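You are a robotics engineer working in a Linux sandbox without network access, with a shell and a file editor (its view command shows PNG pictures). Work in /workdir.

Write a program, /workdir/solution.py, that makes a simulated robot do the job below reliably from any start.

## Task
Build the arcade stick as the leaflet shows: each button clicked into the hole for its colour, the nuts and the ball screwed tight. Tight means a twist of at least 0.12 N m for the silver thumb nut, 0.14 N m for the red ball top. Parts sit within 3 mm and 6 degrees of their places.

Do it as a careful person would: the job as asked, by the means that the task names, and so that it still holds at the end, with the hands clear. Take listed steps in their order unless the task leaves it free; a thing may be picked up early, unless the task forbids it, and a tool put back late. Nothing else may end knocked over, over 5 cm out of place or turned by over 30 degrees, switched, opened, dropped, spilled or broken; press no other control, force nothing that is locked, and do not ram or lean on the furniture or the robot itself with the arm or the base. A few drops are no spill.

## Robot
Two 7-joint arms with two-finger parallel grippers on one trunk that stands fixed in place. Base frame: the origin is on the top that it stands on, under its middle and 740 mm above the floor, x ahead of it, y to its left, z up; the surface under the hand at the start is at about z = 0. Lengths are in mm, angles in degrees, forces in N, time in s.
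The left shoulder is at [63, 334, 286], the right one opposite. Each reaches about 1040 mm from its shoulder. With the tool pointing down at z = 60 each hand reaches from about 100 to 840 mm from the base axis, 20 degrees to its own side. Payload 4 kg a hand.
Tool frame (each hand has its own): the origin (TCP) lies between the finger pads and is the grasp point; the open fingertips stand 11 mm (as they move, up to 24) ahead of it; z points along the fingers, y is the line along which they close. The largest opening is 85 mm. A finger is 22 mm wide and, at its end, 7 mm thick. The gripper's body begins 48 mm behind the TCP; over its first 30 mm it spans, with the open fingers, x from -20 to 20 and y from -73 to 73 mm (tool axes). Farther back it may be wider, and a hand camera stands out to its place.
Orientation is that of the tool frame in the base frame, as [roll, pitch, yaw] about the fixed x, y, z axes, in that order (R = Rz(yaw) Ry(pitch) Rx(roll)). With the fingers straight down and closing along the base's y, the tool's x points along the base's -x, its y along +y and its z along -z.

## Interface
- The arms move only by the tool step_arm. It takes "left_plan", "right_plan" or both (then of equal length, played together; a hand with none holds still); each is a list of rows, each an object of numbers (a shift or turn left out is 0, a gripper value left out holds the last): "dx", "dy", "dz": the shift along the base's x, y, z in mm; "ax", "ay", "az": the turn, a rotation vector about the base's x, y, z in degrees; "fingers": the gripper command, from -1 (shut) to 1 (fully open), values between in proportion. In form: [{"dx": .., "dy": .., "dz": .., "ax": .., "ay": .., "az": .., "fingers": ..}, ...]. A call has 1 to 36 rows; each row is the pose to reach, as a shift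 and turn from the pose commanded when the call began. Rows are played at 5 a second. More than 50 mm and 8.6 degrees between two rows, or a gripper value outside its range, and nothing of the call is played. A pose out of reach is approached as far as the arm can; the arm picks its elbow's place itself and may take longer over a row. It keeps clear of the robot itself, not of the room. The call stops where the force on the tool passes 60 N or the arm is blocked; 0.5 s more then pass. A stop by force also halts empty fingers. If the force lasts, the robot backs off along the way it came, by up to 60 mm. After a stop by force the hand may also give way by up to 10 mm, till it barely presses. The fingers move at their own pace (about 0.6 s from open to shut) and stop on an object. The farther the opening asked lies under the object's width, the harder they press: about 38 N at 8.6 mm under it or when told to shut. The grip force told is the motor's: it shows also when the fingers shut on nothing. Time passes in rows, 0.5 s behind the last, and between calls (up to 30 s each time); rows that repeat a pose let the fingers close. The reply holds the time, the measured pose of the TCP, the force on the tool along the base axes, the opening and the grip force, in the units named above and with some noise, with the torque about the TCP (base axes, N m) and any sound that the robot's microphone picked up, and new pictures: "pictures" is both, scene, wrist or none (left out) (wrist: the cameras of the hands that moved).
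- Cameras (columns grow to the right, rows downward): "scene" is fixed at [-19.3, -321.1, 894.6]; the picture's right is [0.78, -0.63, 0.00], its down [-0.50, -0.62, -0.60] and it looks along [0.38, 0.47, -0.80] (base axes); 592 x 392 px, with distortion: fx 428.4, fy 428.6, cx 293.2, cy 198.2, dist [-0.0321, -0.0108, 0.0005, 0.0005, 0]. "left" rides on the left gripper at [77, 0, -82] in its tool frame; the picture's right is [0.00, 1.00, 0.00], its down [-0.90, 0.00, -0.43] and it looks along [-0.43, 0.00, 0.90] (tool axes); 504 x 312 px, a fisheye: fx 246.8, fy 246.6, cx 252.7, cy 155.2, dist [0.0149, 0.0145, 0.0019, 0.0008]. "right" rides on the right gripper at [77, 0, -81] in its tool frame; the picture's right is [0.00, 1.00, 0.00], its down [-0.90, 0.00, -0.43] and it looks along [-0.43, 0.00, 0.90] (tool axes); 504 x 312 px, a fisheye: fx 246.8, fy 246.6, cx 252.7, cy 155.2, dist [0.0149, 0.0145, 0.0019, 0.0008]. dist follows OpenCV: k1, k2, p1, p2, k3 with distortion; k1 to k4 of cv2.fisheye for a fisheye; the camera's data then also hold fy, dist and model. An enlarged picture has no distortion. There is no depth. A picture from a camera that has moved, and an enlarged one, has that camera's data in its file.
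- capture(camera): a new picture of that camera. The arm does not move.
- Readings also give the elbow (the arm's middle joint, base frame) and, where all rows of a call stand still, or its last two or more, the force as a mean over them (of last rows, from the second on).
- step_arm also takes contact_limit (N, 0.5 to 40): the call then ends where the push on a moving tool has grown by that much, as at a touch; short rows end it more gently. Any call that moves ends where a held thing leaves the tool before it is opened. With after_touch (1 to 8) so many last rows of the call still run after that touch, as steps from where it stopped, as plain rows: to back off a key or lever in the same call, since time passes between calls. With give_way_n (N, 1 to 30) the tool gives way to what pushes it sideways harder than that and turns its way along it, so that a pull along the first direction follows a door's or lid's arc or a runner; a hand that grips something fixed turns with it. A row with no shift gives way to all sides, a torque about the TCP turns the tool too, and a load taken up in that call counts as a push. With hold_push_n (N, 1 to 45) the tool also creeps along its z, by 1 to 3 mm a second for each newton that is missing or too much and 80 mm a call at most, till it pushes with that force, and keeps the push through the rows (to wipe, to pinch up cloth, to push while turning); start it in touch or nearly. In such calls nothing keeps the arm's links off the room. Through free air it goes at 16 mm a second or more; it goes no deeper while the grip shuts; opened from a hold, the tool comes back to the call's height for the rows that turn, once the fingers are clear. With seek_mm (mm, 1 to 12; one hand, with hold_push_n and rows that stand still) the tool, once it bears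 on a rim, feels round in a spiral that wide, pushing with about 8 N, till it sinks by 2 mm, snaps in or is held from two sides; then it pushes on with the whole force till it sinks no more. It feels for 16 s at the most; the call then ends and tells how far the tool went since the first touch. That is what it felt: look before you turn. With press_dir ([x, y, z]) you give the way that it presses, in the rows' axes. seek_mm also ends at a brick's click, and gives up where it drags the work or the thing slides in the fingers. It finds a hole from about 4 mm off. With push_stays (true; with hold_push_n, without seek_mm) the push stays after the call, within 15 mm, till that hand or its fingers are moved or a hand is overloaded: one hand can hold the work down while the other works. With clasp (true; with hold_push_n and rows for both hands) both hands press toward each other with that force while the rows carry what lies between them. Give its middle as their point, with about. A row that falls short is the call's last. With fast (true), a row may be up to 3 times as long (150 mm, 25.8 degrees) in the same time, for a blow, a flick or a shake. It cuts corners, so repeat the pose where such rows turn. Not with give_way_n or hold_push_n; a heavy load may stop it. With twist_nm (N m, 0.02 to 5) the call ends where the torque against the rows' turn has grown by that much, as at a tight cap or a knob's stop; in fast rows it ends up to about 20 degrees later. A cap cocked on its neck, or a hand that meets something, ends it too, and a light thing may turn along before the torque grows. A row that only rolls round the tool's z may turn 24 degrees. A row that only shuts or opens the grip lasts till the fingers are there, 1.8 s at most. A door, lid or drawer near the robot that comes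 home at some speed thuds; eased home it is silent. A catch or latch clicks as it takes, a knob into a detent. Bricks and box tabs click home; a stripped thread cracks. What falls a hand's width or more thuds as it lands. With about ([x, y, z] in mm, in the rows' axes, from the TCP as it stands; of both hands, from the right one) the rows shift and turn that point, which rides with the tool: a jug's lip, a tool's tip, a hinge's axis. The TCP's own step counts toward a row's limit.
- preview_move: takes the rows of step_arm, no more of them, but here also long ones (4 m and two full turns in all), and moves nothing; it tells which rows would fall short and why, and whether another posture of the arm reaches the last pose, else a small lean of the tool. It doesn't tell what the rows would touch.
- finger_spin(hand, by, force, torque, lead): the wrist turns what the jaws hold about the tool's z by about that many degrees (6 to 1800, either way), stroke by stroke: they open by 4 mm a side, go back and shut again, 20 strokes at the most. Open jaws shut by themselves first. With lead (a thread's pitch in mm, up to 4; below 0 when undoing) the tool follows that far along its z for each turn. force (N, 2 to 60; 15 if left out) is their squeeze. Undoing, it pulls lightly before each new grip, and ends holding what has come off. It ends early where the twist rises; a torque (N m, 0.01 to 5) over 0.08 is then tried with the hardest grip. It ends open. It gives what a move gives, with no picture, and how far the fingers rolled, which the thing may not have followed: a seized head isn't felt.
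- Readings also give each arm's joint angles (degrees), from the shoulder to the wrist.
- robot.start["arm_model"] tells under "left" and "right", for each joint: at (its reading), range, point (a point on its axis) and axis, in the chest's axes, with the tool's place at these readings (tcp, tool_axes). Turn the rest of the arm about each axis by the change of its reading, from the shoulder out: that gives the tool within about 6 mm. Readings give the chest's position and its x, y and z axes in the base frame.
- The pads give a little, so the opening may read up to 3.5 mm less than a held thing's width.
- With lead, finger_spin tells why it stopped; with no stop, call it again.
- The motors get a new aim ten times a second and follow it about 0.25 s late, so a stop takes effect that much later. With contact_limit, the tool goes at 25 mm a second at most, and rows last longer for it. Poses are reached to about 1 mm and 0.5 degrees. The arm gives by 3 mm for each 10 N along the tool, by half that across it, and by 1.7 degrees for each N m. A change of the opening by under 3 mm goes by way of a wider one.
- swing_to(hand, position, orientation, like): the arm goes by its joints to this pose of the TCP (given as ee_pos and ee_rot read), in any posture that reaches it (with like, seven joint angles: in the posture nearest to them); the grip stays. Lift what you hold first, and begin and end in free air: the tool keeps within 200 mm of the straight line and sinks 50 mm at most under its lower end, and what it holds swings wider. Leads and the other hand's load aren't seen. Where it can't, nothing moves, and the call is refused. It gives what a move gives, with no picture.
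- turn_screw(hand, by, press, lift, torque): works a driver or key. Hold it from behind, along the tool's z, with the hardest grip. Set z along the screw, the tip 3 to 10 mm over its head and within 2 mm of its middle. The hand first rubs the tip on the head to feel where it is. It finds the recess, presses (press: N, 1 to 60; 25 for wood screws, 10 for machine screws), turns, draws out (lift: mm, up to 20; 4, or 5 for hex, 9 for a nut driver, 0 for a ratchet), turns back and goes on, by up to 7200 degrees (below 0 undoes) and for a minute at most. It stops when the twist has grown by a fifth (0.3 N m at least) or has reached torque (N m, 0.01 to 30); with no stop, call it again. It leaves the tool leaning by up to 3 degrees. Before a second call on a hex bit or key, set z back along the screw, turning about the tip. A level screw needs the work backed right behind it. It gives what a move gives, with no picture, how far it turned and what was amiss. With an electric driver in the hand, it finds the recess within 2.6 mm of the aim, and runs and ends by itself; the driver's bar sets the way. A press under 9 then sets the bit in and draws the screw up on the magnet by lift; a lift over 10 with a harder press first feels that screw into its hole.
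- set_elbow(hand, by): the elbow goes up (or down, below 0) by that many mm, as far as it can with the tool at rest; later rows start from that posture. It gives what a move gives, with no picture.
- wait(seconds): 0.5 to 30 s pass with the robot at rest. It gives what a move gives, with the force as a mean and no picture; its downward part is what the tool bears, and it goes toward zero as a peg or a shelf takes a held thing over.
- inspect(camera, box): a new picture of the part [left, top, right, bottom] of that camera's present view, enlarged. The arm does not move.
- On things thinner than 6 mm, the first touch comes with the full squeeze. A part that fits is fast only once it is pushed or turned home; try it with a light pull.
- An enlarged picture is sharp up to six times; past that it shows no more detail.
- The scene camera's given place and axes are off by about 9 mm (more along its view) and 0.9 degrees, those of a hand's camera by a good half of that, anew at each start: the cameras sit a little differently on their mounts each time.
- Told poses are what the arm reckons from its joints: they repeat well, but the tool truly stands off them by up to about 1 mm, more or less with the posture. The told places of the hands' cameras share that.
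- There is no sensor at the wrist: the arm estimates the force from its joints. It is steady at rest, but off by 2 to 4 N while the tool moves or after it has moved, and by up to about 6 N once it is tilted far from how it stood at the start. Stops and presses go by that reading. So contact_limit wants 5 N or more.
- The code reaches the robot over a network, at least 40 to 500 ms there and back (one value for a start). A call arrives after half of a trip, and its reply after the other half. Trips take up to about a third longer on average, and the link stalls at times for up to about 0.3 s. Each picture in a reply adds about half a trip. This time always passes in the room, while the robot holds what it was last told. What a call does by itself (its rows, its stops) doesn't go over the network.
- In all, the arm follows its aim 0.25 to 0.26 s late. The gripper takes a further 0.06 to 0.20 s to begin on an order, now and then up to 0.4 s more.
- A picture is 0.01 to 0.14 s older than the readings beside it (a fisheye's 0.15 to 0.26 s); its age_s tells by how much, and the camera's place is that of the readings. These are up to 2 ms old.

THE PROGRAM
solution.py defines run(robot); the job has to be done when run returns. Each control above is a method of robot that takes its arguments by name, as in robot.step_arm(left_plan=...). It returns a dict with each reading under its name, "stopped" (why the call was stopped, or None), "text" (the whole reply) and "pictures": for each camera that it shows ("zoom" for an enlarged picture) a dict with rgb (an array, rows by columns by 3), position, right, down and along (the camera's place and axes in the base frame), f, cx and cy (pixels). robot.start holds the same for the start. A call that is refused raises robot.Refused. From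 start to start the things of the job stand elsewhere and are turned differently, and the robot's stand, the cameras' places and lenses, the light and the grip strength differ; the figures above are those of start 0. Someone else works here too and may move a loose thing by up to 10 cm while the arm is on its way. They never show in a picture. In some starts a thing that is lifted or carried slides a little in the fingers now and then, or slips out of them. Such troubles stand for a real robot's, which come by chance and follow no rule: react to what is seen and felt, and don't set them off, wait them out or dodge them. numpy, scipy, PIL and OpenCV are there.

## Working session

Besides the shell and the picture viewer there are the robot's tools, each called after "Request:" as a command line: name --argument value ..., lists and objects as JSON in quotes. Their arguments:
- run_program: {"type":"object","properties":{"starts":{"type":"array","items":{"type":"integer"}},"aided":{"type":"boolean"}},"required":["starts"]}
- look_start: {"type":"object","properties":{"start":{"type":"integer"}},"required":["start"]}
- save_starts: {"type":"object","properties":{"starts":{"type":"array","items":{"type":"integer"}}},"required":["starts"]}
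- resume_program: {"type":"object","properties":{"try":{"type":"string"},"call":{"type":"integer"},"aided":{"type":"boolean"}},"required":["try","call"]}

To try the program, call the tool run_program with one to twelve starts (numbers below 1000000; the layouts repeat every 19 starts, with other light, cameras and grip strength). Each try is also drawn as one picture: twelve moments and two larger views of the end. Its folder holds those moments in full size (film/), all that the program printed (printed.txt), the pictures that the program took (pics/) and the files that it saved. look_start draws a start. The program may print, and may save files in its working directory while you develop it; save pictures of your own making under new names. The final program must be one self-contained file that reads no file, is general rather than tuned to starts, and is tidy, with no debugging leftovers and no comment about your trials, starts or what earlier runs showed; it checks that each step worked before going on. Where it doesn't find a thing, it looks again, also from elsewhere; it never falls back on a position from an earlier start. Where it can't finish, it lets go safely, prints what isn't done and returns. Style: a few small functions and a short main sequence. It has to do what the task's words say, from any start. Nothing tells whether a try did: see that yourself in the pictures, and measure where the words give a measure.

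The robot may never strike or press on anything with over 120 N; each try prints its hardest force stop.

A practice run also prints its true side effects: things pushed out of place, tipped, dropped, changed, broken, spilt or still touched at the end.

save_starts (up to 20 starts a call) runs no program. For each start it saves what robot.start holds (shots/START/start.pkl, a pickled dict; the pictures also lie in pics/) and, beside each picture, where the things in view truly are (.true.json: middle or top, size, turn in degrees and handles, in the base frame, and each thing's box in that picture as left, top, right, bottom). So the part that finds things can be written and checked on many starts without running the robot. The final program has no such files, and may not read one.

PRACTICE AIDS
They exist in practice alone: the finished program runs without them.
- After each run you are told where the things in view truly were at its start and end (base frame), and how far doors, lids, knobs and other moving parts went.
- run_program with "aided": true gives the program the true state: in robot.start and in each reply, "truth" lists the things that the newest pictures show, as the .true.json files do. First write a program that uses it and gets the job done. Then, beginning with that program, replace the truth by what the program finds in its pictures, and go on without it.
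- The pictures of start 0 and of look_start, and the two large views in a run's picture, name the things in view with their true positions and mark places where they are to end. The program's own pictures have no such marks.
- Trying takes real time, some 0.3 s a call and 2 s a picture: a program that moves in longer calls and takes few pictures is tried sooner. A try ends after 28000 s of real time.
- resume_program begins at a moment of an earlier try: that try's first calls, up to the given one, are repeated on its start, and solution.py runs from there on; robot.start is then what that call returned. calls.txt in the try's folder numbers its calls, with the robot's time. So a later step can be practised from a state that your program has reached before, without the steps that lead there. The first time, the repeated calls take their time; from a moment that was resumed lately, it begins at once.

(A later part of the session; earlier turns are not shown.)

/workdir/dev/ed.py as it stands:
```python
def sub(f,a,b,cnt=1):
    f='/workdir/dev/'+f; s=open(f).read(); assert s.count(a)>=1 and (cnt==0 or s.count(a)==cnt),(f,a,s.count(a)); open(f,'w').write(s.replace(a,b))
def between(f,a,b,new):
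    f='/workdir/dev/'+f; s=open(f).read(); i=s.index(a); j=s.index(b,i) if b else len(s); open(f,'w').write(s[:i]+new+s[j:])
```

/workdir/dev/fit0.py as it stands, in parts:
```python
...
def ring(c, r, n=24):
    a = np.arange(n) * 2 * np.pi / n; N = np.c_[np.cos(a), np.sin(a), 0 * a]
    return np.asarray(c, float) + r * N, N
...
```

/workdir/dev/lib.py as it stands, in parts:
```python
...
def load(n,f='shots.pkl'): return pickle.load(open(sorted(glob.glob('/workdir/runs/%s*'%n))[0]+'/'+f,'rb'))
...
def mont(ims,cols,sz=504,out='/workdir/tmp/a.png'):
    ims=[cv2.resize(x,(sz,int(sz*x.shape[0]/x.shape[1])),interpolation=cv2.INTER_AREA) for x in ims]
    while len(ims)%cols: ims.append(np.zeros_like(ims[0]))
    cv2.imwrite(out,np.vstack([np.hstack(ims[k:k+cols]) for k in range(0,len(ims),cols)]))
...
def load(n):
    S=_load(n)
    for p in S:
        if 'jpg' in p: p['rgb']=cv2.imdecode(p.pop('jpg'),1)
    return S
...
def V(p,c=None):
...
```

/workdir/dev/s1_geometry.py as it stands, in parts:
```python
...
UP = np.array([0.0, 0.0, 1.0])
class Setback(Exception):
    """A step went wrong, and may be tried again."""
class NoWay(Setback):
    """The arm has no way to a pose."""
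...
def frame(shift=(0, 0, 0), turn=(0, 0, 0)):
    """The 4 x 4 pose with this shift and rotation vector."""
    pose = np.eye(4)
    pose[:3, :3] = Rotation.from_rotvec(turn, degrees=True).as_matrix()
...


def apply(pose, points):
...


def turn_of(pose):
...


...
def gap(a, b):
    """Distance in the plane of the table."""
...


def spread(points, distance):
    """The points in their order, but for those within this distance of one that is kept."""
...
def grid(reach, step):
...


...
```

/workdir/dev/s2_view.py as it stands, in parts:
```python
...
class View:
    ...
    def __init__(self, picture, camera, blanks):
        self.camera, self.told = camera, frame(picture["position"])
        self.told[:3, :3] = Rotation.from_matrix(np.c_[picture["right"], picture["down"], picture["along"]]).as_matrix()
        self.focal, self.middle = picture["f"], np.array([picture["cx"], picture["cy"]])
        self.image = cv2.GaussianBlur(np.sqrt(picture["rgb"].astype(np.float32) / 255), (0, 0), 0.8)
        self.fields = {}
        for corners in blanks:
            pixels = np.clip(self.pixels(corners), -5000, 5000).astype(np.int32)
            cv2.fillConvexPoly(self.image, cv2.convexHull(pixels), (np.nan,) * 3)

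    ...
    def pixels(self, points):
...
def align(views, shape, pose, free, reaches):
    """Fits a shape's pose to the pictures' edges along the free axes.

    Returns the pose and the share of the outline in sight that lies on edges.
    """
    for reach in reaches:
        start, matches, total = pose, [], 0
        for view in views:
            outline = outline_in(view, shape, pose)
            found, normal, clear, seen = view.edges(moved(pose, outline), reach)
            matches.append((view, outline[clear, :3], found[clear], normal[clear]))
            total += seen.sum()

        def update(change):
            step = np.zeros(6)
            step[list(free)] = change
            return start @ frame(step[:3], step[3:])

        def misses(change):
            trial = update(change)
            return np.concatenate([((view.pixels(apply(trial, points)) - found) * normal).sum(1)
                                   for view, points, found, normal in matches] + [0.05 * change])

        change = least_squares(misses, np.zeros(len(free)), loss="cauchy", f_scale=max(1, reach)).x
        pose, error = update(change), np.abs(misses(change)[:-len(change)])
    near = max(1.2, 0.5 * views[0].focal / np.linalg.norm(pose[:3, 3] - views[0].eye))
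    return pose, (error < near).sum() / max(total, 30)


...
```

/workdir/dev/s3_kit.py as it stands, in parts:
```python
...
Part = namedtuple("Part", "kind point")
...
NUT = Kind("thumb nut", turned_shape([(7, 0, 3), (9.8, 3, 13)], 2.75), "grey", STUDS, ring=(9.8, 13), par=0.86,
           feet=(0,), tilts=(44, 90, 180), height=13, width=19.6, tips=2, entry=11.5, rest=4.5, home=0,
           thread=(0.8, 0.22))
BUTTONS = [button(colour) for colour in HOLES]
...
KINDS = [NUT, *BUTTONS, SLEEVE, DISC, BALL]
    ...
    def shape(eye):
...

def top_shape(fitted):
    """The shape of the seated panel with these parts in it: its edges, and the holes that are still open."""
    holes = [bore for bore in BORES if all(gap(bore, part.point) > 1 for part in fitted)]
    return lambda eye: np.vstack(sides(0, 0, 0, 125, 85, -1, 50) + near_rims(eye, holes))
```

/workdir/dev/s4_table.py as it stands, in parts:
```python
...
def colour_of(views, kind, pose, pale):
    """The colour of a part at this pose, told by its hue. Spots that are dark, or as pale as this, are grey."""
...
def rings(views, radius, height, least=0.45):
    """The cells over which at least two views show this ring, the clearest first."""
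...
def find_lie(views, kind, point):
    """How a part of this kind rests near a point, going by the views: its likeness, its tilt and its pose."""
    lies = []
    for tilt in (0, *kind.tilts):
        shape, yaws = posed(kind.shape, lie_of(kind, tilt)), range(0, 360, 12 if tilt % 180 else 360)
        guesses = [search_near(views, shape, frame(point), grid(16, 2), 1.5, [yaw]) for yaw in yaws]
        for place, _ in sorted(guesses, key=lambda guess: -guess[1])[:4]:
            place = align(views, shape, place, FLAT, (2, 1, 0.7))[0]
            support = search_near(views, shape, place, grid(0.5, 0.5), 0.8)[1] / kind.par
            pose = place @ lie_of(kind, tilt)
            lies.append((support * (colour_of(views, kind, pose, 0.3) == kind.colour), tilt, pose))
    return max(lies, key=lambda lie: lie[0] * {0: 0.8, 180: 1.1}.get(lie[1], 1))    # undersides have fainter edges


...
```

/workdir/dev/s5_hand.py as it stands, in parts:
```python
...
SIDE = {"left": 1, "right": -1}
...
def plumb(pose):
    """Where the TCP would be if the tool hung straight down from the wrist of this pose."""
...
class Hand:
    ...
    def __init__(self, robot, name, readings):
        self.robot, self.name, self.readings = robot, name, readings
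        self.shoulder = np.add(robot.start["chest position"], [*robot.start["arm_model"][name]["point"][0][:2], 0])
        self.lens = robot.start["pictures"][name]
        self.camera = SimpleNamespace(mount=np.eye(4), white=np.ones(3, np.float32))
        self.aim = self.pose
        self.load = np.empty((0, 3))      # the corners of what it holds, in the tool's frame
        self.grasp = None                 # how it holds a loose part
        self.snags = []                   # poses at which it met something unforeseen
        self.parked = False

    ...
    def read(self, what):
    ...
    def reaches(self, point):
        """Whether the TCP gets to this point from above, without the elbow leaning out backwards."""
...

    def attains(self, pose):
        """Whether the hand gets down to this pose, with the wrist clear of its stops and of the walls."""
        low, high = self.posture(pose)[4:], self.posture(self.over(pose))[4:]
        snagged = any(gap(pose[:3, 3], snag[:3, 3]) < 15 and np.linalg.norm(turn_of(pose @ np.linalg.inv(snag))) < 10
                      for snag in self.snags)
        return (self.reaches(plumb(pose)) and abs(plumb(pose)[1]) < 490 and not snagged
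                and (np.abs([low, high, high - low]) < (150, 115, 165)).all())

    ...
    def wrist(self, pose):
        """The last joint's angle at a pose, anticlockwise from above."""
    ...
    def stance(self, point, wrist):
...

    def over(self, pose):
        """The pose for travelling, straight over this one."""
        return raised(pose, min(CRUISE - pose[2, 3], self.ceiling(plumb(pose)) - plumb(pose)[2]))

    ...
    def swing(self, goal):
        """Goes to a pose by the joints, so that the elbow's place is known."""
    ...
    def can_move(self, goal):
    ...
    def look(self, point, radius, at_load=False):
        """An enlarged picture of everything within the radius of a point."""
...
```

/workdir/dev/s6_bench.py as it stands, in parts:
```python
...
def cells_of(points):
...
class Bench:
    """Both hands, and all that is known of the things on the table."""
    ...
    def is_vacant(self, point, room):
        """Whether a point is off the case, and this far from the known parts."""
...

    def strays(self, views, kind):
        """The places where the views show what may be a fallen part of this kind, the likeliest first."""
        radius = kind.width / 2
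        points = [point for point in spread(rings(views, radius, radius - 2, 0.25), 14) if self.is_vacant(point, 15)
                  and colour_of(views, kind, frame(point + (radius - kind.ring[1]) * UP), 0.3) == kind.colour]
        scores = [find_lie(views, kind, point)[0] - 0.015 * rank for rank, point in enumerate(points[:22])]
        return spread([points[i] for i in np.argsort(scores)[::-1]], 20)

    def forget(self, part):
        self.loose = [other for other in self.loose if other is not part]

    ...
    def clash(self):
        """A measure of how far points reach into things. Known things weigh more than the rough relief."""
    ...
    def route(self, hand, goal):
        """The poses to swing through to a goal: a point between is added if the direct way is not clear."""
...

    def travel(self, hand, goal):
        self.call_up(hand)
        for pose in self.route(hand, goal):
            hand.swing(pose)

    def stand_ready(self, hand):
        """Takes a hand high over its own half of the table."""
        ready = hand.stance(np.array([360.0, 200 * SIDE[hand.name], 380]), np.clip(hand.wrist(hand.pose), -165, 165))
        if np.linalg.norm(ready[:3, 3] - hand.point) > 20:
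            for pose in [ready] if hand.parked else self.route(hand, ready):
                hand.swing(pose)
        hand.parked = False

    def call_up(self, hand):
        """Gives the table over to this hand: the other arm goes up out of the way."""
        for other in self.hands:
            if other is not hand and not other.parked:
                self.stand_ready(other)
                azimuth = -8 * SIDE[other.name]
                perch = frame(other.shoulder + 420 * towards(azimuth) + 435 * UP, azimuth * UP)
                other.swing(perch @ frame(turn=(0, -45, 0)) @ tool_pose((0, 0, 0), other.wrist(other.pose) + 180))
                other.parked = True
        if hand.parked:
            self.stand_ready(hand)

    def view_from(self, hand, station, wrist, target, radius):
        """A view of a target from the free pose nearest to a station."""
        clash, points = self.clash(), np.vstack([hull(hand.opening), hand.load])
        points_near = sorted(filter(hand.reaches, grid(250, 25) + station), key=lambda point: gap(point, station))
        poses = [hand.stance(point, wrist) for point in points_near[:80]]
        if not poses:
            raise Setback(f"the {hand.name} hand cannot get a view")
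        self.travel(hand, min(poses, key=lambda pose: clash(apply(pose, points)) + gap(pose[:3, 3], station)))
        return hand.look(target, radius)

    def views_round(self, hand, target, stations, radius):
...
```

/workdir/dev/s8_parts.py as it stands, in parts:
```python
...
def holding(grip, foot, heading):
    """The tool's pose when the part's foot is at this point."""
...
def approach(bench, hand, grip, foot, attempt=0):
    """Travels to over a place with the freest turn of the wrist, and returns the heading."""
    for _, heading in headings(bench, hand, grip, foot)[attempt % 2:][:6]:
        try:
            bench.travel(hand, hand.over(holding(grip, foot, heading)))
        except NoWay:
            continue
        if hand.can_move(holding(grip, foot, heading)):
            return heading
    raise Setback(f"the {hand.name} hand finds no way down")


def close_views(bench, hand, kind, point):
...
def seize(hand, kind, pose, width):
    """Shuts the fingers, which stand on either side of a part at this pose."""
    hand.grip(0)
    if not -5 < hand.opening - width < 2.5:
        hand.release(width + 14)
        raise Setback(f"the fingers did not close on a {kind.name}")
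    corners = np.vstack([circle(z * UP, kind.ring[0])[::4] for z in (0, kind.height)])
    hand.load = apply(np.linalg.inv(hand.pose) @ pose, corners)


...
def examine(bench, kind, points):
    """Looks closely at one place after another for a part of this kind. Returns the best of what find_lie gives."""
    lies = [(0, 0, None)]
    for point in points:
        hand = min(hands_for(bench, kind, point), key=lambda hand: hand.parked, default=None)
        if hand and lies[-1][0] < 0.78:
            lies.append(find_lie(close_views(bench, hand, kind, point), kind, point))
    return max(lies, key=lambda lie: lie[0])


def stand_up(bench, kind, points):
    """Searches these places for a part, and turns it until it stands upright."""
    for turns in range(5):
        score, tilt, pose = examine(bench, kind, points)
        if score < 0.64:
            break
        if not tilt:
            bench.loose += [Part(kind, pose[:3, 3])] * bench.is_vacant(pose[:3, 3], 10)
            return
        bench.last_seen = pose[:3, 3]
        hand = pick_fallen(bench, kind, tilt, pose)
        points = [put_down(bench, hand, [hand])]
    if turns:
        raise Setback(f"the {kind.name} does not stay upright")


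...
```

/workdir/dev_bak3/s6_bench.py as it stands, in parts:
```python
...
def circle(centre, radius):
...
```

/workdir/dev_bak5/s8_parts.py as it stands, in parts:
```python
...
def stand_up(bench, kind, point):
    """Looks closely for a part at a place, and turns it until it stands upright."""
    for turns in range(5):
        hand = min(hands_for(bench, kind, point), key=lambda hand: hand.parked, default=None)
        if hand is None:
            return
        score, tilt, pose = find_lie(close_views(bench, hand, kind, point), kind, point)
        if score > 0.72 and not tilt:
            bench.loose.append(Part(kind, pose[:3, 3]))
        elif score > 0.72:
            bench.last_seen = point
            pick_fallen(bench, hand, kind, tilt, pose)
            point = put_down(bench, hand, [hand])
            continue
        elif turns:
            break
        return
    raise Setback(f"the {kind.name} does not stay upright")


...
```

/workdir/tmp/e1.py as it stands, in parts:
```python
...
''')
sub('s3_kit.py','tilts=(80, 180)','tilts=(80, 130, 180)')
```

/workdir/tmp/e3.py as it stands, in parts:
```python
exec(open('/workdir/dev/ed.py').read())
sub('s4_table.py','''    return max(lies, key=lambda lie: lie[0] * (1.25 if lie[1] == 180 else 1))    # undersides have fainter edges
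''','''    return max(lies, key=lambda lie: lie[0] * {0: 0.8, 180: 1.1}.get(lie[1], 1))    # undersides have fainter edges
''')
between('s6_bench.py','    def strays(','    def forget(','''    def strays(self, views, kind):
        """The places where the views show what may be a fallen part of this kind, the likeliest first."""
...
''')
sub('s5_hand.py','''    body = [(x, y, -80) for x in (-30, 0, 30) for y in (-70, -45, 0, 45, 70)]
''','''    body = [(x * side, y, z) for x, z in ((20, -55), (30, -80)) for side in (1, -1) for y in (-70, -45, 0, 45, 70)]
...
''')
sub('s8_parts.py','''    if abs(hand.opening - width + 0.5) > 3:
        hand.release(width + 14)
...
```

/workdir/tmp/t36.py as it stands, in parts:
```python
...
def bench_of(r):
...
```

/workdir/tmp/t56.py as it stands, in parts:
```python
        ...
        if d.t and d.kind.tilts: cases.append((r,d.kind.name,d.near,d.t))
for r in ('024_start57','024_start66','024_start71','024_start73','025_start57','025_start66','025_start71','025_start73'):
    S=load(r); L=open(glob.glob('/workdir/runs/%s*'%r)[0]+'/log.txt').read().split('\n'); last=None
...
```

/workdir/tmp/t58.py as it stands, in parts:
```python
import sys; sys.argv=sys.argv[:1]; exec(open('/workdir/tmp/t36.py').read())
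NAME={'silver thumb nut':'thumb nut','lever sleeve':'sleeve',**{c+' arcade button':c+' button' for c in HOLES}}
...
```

View /workdir/tmp/a.png

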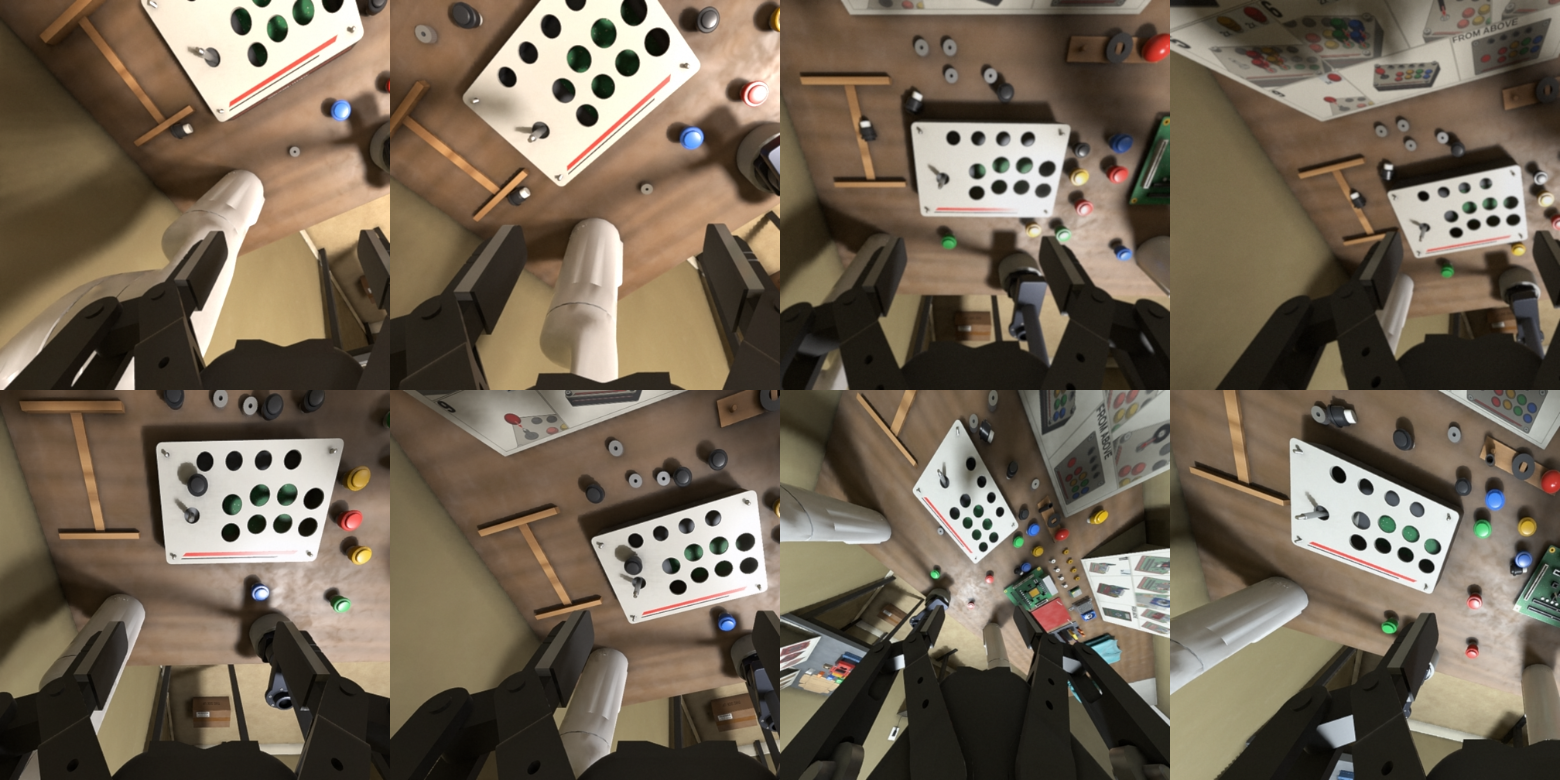

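```bash
cd /workdir && cat > tmp/e4.py <<'EOF'
exec(open('/workdir/dev/ed.py').read())
sub('s4_table.py','''    return max(lies, key=lambda lie: lie[0] * {0: 0.8, 180: 1.1}.get(lie[1], 1))    # undersides have fainter edges
''','''    bias = {0: 0.8, 180: 1.1} if kind is NUT else {}     # only a faint edge tells a nut's underside from its top
    return max(lies, key=lambda lie: lie[0] * bias.get(lie[1], 1))
''')
between('s6_bench.py','    def strays(','    def forget(','''    def may_stray_to(self, point, room):
        """Whether the table was bare at a point, and no known thing is there."""
        column, row = np.clip(cells_of(point), 0, np.array(self.relief.shape[::-1]) - 1)
        return self.relief[row, column] < 20 and self.is_vacant(point, room)

    def strays(self, views, kind):
        """The places where the views show what may be a fallen part of this kind, the likeliest first."""
        radius = kind.width / 2
        points = [point for point in spread(rings(views, radius, radius - 2, 0.25), 14) if self.may_stray_to(point, 15)
                  and colour_of(views, kind, frame(point + (radius - kind.ring[1]) * UP), 0.3) == kind.colour]
        lies = [find_lie(views, kind, point) for point in points[:22]]
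        ranking = np.argsort([0.015 * rank - score for rank, (score, _, _) in enumerate(lies)])
        return spread([points[i] for i in ranking if self.may_stray_to(middle_of(kind, lies[i][2]), 12)], 20)

''')
sub('s3_kit.py','''def top_shape(''','''def middle_of(kind, pose):
    return apply(pose, kind.height / 2 * UP)


def top_shape(''')
sub('s8_parts.py','''            lies.append(find_lie(close_views(bench, hand, kind, point), kind, point))
''','''            lie = find_lie(close_views(bench, hand, kind, point), kind, point)
            lies += [lie] * bench.is_vacant(middle_of(kind, lie[2]), 12)
''')
sub('s8_parts.py','''            bench.loose += [Part(kind, pose[:3, 3])] * bench.is_vacant(pose[:3, 3], 10)
''','''            bench.loose.append(Part(kind, pose[:3, 3]))
''')
sub('s8_parts.py','''        if hand.can_move(holding(grip, foot, heading)):
            return heading
''','''        if hand.can_move(holding(grip, foot, heading)):
            return heading
        hand.snags.append(holding(grip, foot, heading))
''')
sub('s5_hand.py','''        snagged = any(gap(pose[:3, 3], snag[:3, 3]) < 15 and np.linalg.norm(turn_of(pose @ np.linalg.inv(snag))) < 10
                      for snag in self.snags)
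        return (self.reaches(plumb(pose)) and abs(plumb(pose)[1]) < 490 and not snagged
''','''        return (self.reaches(plumb(pose)) and abs(plumb(pose)[1]) < 490 and not self.snagged_at(pose)
''')
sub('s5_hand.py','''    def attains(''','''    def snagged_at(self, pose, within=15):
        return any(gap(pose[:3, 3], snag[:3, 3]) < within and np.linalg.norm(turn_of(pose @ np.linalg.inv(snag))) < 10
                   for snag in self.snags)

    def attains(''')
sub('s5_hand.py','# poses at which it met something unforeseen','# poses that it found no free way to')
between('s6_bench.py','    def travel(','    def call_up(','''    def travel(self, hand, goal):
        """Swings a hand to a pose, if need be by way of its ready pose."""
        self.call_up(hand)
        for stops in ([goal], [hand.ready(goal), goal]):
            try:
                for stop in stops:
                    for pose in self.route(hand, stop):
                        hand.swing(pose)
                return
            except NoWay:
                continue
        hand.snags.append(goal)
        raise NoWay(f"the {hand.name} arm finds no way")

    def stand_ready(self, hand):
        ready = hand.ready(hand.pose)
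        if np.linalg.norm(ready[:3, 3] - hand.point) > 20:
            for pose in [ready] if hand.parked else self.route(hand, ready):
                hand.swing(pose)
        hand.parked = False

''')
sub('s5_hand.py','''    def over(self''','''    def ready(self, like):
        """The pose high over its own half of the table, with the wrist turned as at this pose."""
        return self.stance(np.array([360.0, 200 * SIDE[self.name], 380]), np.clip(self.wrist(like), -165, 165))

    def over(self''')
between('s6_bench.py','        points_near = sorted(','        return hand.look(target, radius)','''        points_near = sorted(filter(hand.reaches, grid(250, 25) + station), key=lambda point: gap(point, station))
        poses = [hand.stance(point, wrist) for point in points_near[:80]]
        poses = [pose for pose in poses if not hand.snagged_at(pose, 40)]
        if not poses:
            raise Setback(f"the {hand.name} hand cannot get a view")
        self.travel(hand, min(poses, key=lambda pose: clash(apply(pose, points)) + gap(pose[:3, 3], station)))
''')
EOF
python3 tmp/e4.py; cat > tmp/t64.py <<'EOF'
import sys; sys.argv=sys.argv[:1]; exec(open('/workdir/tmp/t36.py').read())
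kind=BUTTONS[0]; ims=[]
for r,k,gone in (('025_start57',63,(111,204)),('025_start66',46,(389,122)),('025_start73',44,(330,-26))):
    b=bench_of(r); S=load(r); views=[V(p) for p in S[k:k+3]]; b.loose=[p for p in b.loose if gap(p.point,gone)>5]
    radius=kind.width/2
    points = [point for point in spread(rings(views, radius, radius - 2, 0.25), 14) if b.may_stray_to(point, 15) and colour_of(views, kind, frame(point + (radius - kind.ring[1]) * UP), 0.3) == kind.colour]
    print(r,len(points),[(i,*p[:2].round().astype(int).tolist(),'%.2f/%d'%find_lie(views,kind,p)[:2]) for i,p in enumerate(points[:14])])
    for v in (views[0],views[2]):
        im=np.ascontiguousarray(v.rgb[:,:,::-1]); print(im.shape)
        for i,p in enumerate(points[:30]): u=tuple(v.pixels(p+12*UP).astype(int).tolist()); cv2.putText(im,str(i),u,0,0.4,(0,255,255),1)
        ims.append(cv2.resize(im,(500,500)))
mont(ims[::2]+ims[1::2],3,500)
EOF
python3 tmp/t64.py
```

```text
025_start57 32 [(0, 126, 95, '0.82/130'), (1, 120, -7, '0.76/130'), (2, 84, 186, '0.71/0'), (3, 172, -78, '0.75/130'), (4, 214, 342, '0.63/80'), (5, 220, 366, '0.67/80'), (6, 230, -7, '0.77/0'), (7, 86, 56, '0.29/0'), (8, 104, 30, '0.48/130'), (9, 84, 0, '0.60/80'), (10, 143, 50, '0.52/80'), (11, 203, 274, '0.45/80'), (12, 82, 30, '0.49/80'), (13, 358, 5, '0.76/130')]
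(504, 504, 3)
(504, 504, 3)
025_start66 46 [(0, 276, -68, '0.69/130'), (1, 286, -136, '0.75/130'), (2, 214, -91, '0.79/130'), (3, 95, -212, '0.86/130'), (4, 428, 98, '0.81/180'), (5, 426, 158, '0.72/180'), (6, 326, -62, '0.66/0'), (7, 330, 305, '0.67/130'), (8, 353, 310, '0.65/130'), (9, 148, -64, '0.88/180'), (10, 335, -127, '0.55/130'), (11, 380, 227, '0.75/80'), (12, 400, 214, '0.73/80'), (13, 412, 77, '0.67/0')]
(504, 504, 3)
(504, 504, 3)
025_start73 42 [(0, 252, -56, '0.70/130'), (1, 410, -10, '0.60/130'), (2, 114, -104, '0.78/180'), (3, 460, 41, '0.97/0'), (4, 107, 100, '0.91/130'), (5, 464, -8, '0.00/0'), (6, 340, -118, '0.58/130'), (7, 509, -295, '0.38/80'), (8, 482, 146, '1.02/0'), (9, 386, -103, '0.70/130'), (10, 442, -76, '0.61/130'), (11, 462, -199, '0.43/80'), (12, 413, 23, '0.43/80'), (13, 23, -25, '0.50/80')]
(504, 504, 3)
(504, 504, 3)
```

View /workdir/tmp/a.png

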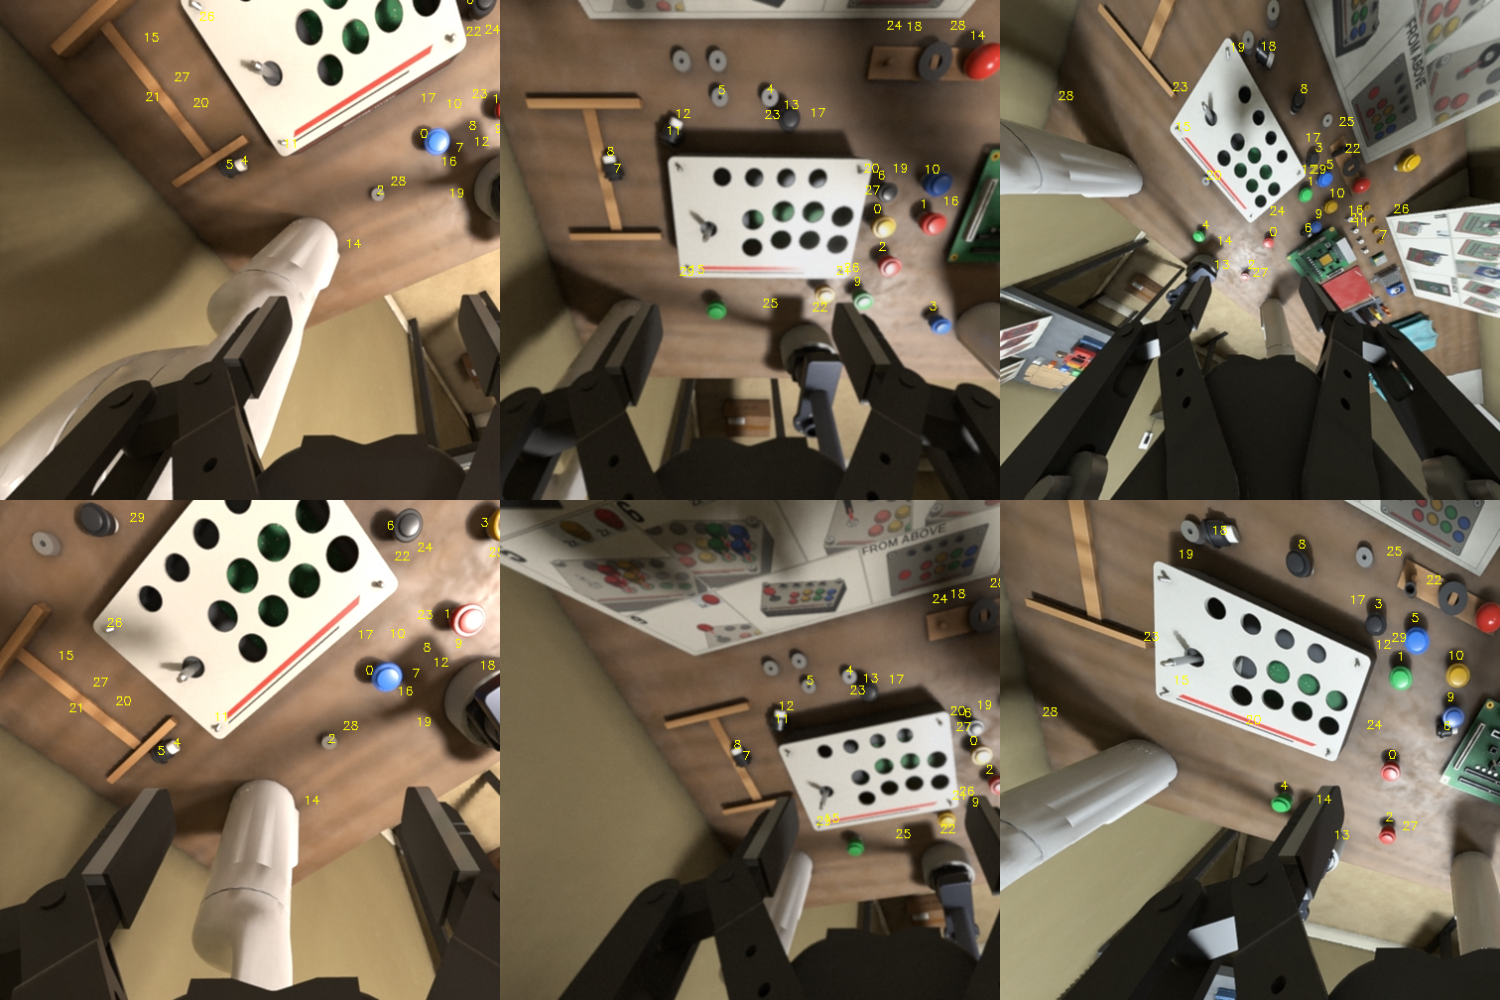

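```bash
cd /workdir && cat > tmp/e5.py <<'EOF'
exec(open('/workdir/dev/ed.py').read())
sub('s2_view.py','''        self.fields = {}
        for corners in blanks:
''','''        self.blank_out(blanks)

    def blank_out(self, bodies):
        self.fields = {}
        for corners in bodies:
''')
sub('s3_kit.py','''def middle_of(''','''def corners_of(kind, pose):
    return apply(pose, np.vstack([circle(z * UP, kind.ring[0])[::4] for z in (0, kind.height)]))


def middle_of(''')
sub('s8_parts.py','''    corners = np.vstack([circle(z * UP, kind.ring[0])[::4] for z in (0, kind.height)])
    hand.load = apply(np.linalg.inv(hand.pose) @ pose, corners)
''','''    hand.load = corners_of(kind, np.linalg.inv(hand.pose) @ pose)
''')
sub('s6_bench.py','''        radius = kind.width / 2
''','''        for view in views:
            view.blank_out([corners_of(part.kind, frame(part.point)) for part in self.loose])
        radius = kind.width / 2
''')
EOF
python3 tmp/e5.py; sed -i 's/^    radius=kind.width\/2/    radius=kind.width\/2; print(np.round(b.strays(views,kind))[:5,:2].tolist())/' tmp/t64.py; python3 tmp/t64.py | grep -v 504; cat > tmp/t60.py <<'EOF'
exec(open('/workdir/dev/lib.py').read()); KN={k.name:k for k in KINDS}
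cases=pickle.load(open('/workdir/tmp/far.pkl','rb')); out=[]
for r,n,far,t,case,loose,relief in cases[int(sys.argv[1])::2]:
    t0=time.time(); views=[V(p) for p in far]; kind=KN[n]; c=np.array(t['centre'],float)
    b=Bench.__new__(Bench); b.case=case; b.loose=[Part(KN[k],p) for k,p in loose]; b.relief=relief
    P=b.strays(views,kind); d=[gap(p,c) for p in P]; hit=[i for i,x in enumerate(d) if x<18]
    print(r[-2:],n[:5],t['tilt'],'rank',hit[:1],'/',len(P),'%.0fs'%(time.time()-t0),end=' | ')
EOF
python3 tmp/t60.py 0 > tmp/o60.txt & python3 tmp/t60.py 1; wait; cat tmp/o60.txt
```

```text
[[128.0, 94.0], [80.0, 82.0], [84.0, 186.0], [220.0, 366.0], [214.0, 342.0]]
025_start57 26 [(0, 84, 186, '0.71/0'), (1, 214, 342, '0.63/80'), (2, 220, 366, '0.67/80'), (3, 128, 94, '0.93/0'), (4, 104, 30, '0.47/130'), (5, 122, -6, '0.42/80'), (6, 176, -74, '0.33/80'), (7, 203, 274, '0.45/80'), (8, 143, 48, '0.47/80'), (9, 82, 30, '0.52/80'), (10, 80, 82, '0.89/80'), (11, 29, 276, '0.64/80'), (12, 374, 350, '0.34/80'), (13, 166, 77, '0.59/80')]
[[428.0, 98.0], [426.0, 158.0], [330.0, 305.0], [100.0, 89.0], [125.0, 186.0]]
025_start66 33 [(0, 428, 98, '0.78/180'), (1, 426, 158, '0.72/180'), (2, 330, 305, '0.67/130'), (3, 353, 310, '0.65/130'), (4, 170, 215, '0.53/130'), (5, 125, 186, '0.69/130'), (6, 482, -132, '0.45/80'), (7, 330, -61, '0.37/80'), (8, 284, -133, '0.46/0'), (9, 491, -56, '0.64/80'), (10, 100, -210, '0.51/80'), (11, 388, 226, '0.76/80'), (12, 491, -34, '0.59/80'), (13, 212, -88, '0.25/130')]
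[[466.0, -10.0], [563.0, -235.0], [443.0, -74.0], [460.0, 42.0], [408.0, -8.0]]
025_start73 34 [(0, 509, -295, '0.38/80'), (1, 460, 42, '0.61/130'), (2, 466, -10, '0.82/0'), (3, 408, -8, '0.56/180'), (4, 258, -54, '0.41/130'), (5, 462, -199, '0.43/80'), (6, 110, 101, '0.40/80'), (7, 386, -100, '0.41/180'), (8, 338, -116, '0.57/80'), (9, 23, -25, '0.50/80'), (10, 101, 32, '0.56/80'), (11, 443, -74, '0.79/180'), (12, 240, 281, '0.56/130'), (13, 462, -154, '0.46/130')]
57 yello 178 rank [0] / 1 2s | 61 red b 178 rank [0] / 1 2s | 61 green 80 rank [0] / 1 2s | 68 thumb 180 rank [0] / 4 3s | 68 yello 178 rank [0] / 1 2s | 69 yello 80 rank [0] / 1 3s | 69 blue  180 rank [] / 0 0s | 57 red b 80 rank [0] / 1 2s | 57 green 178 rank [] / 1 2s | 66 thumb 90 rank [0] / 3 4s | 66 red b 80 rank [0] / 1 2s | 71 thumb 90 rank [0] / 5 4s | 71 yello 178 rank [] / 0 0s | 71 sleev 95 rank [0] / 10 7s | 57 red b 80 rank [0] / 1 3s | 57 blue  80 rank [0] / 1 2s | 61 yello 131 rank [0] / 1 2s | 61 blue  80 rank [0] / 1 2s | 68 red b 80 rank [0] / 1 2s | 68 green 90 rank [0] / 1 2s | 69 green 80 rank [0] / 1 2s | 57 thumb 180 rank [1] / 6 5s | 57 yello 131 rank [0] / 1 1s | 57 sleev 90 rank [0] / 13 6s | 66 thumb 90 rank [0] / 7 6s | 66 yello 80 rank [0] / 1 3s | 71 thumb 180 rank [0] / 11 9s | 71 green 117 rank [0] / 1 3s | 73 thumb 180 rank [0] / 10 10s | 
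```

```bash
cd /workdir && ls dev && wc -l dev/s[0-9]_*.py dev/debug.py && cat dev/mk.sh
```

```text
base.py
base2.py
debug.py
e1.py
e2.py
e3.py
e4.py
e5.py
e6.py
e7.py
e8.py
e9.py
ed.py
fit0.py
lg.sh
lib.py
mk.sh
mont.py
nospin.py
old
rl.sh
s1_geometry.py
s2_view.py
s3_kit.py
s4_table.py
s5_hand.py
s6_bench.py
s7_panel.py
s8_parts.py
s9_main.py
vis0.py
x_drop.py
  147 dev/s1_geometry.py
  171 dev/s2_view.py
  119 dev/s3_kit.py
  131 dev/s4_table.py
  222 dev/s5_hand.py
  175 dev/s6_bench.py
  159 dev/s7_panel.py
  352 dev/s8_parts.py
   59 dev/s9_main.py
  104 dev/debug.py
 1639 total
#!/bin/bash
cd /workdir; cat dev/s[0-9]_*.py dev/debug.py "$@" > solution.py; python3 -m py_compile solution.py
```

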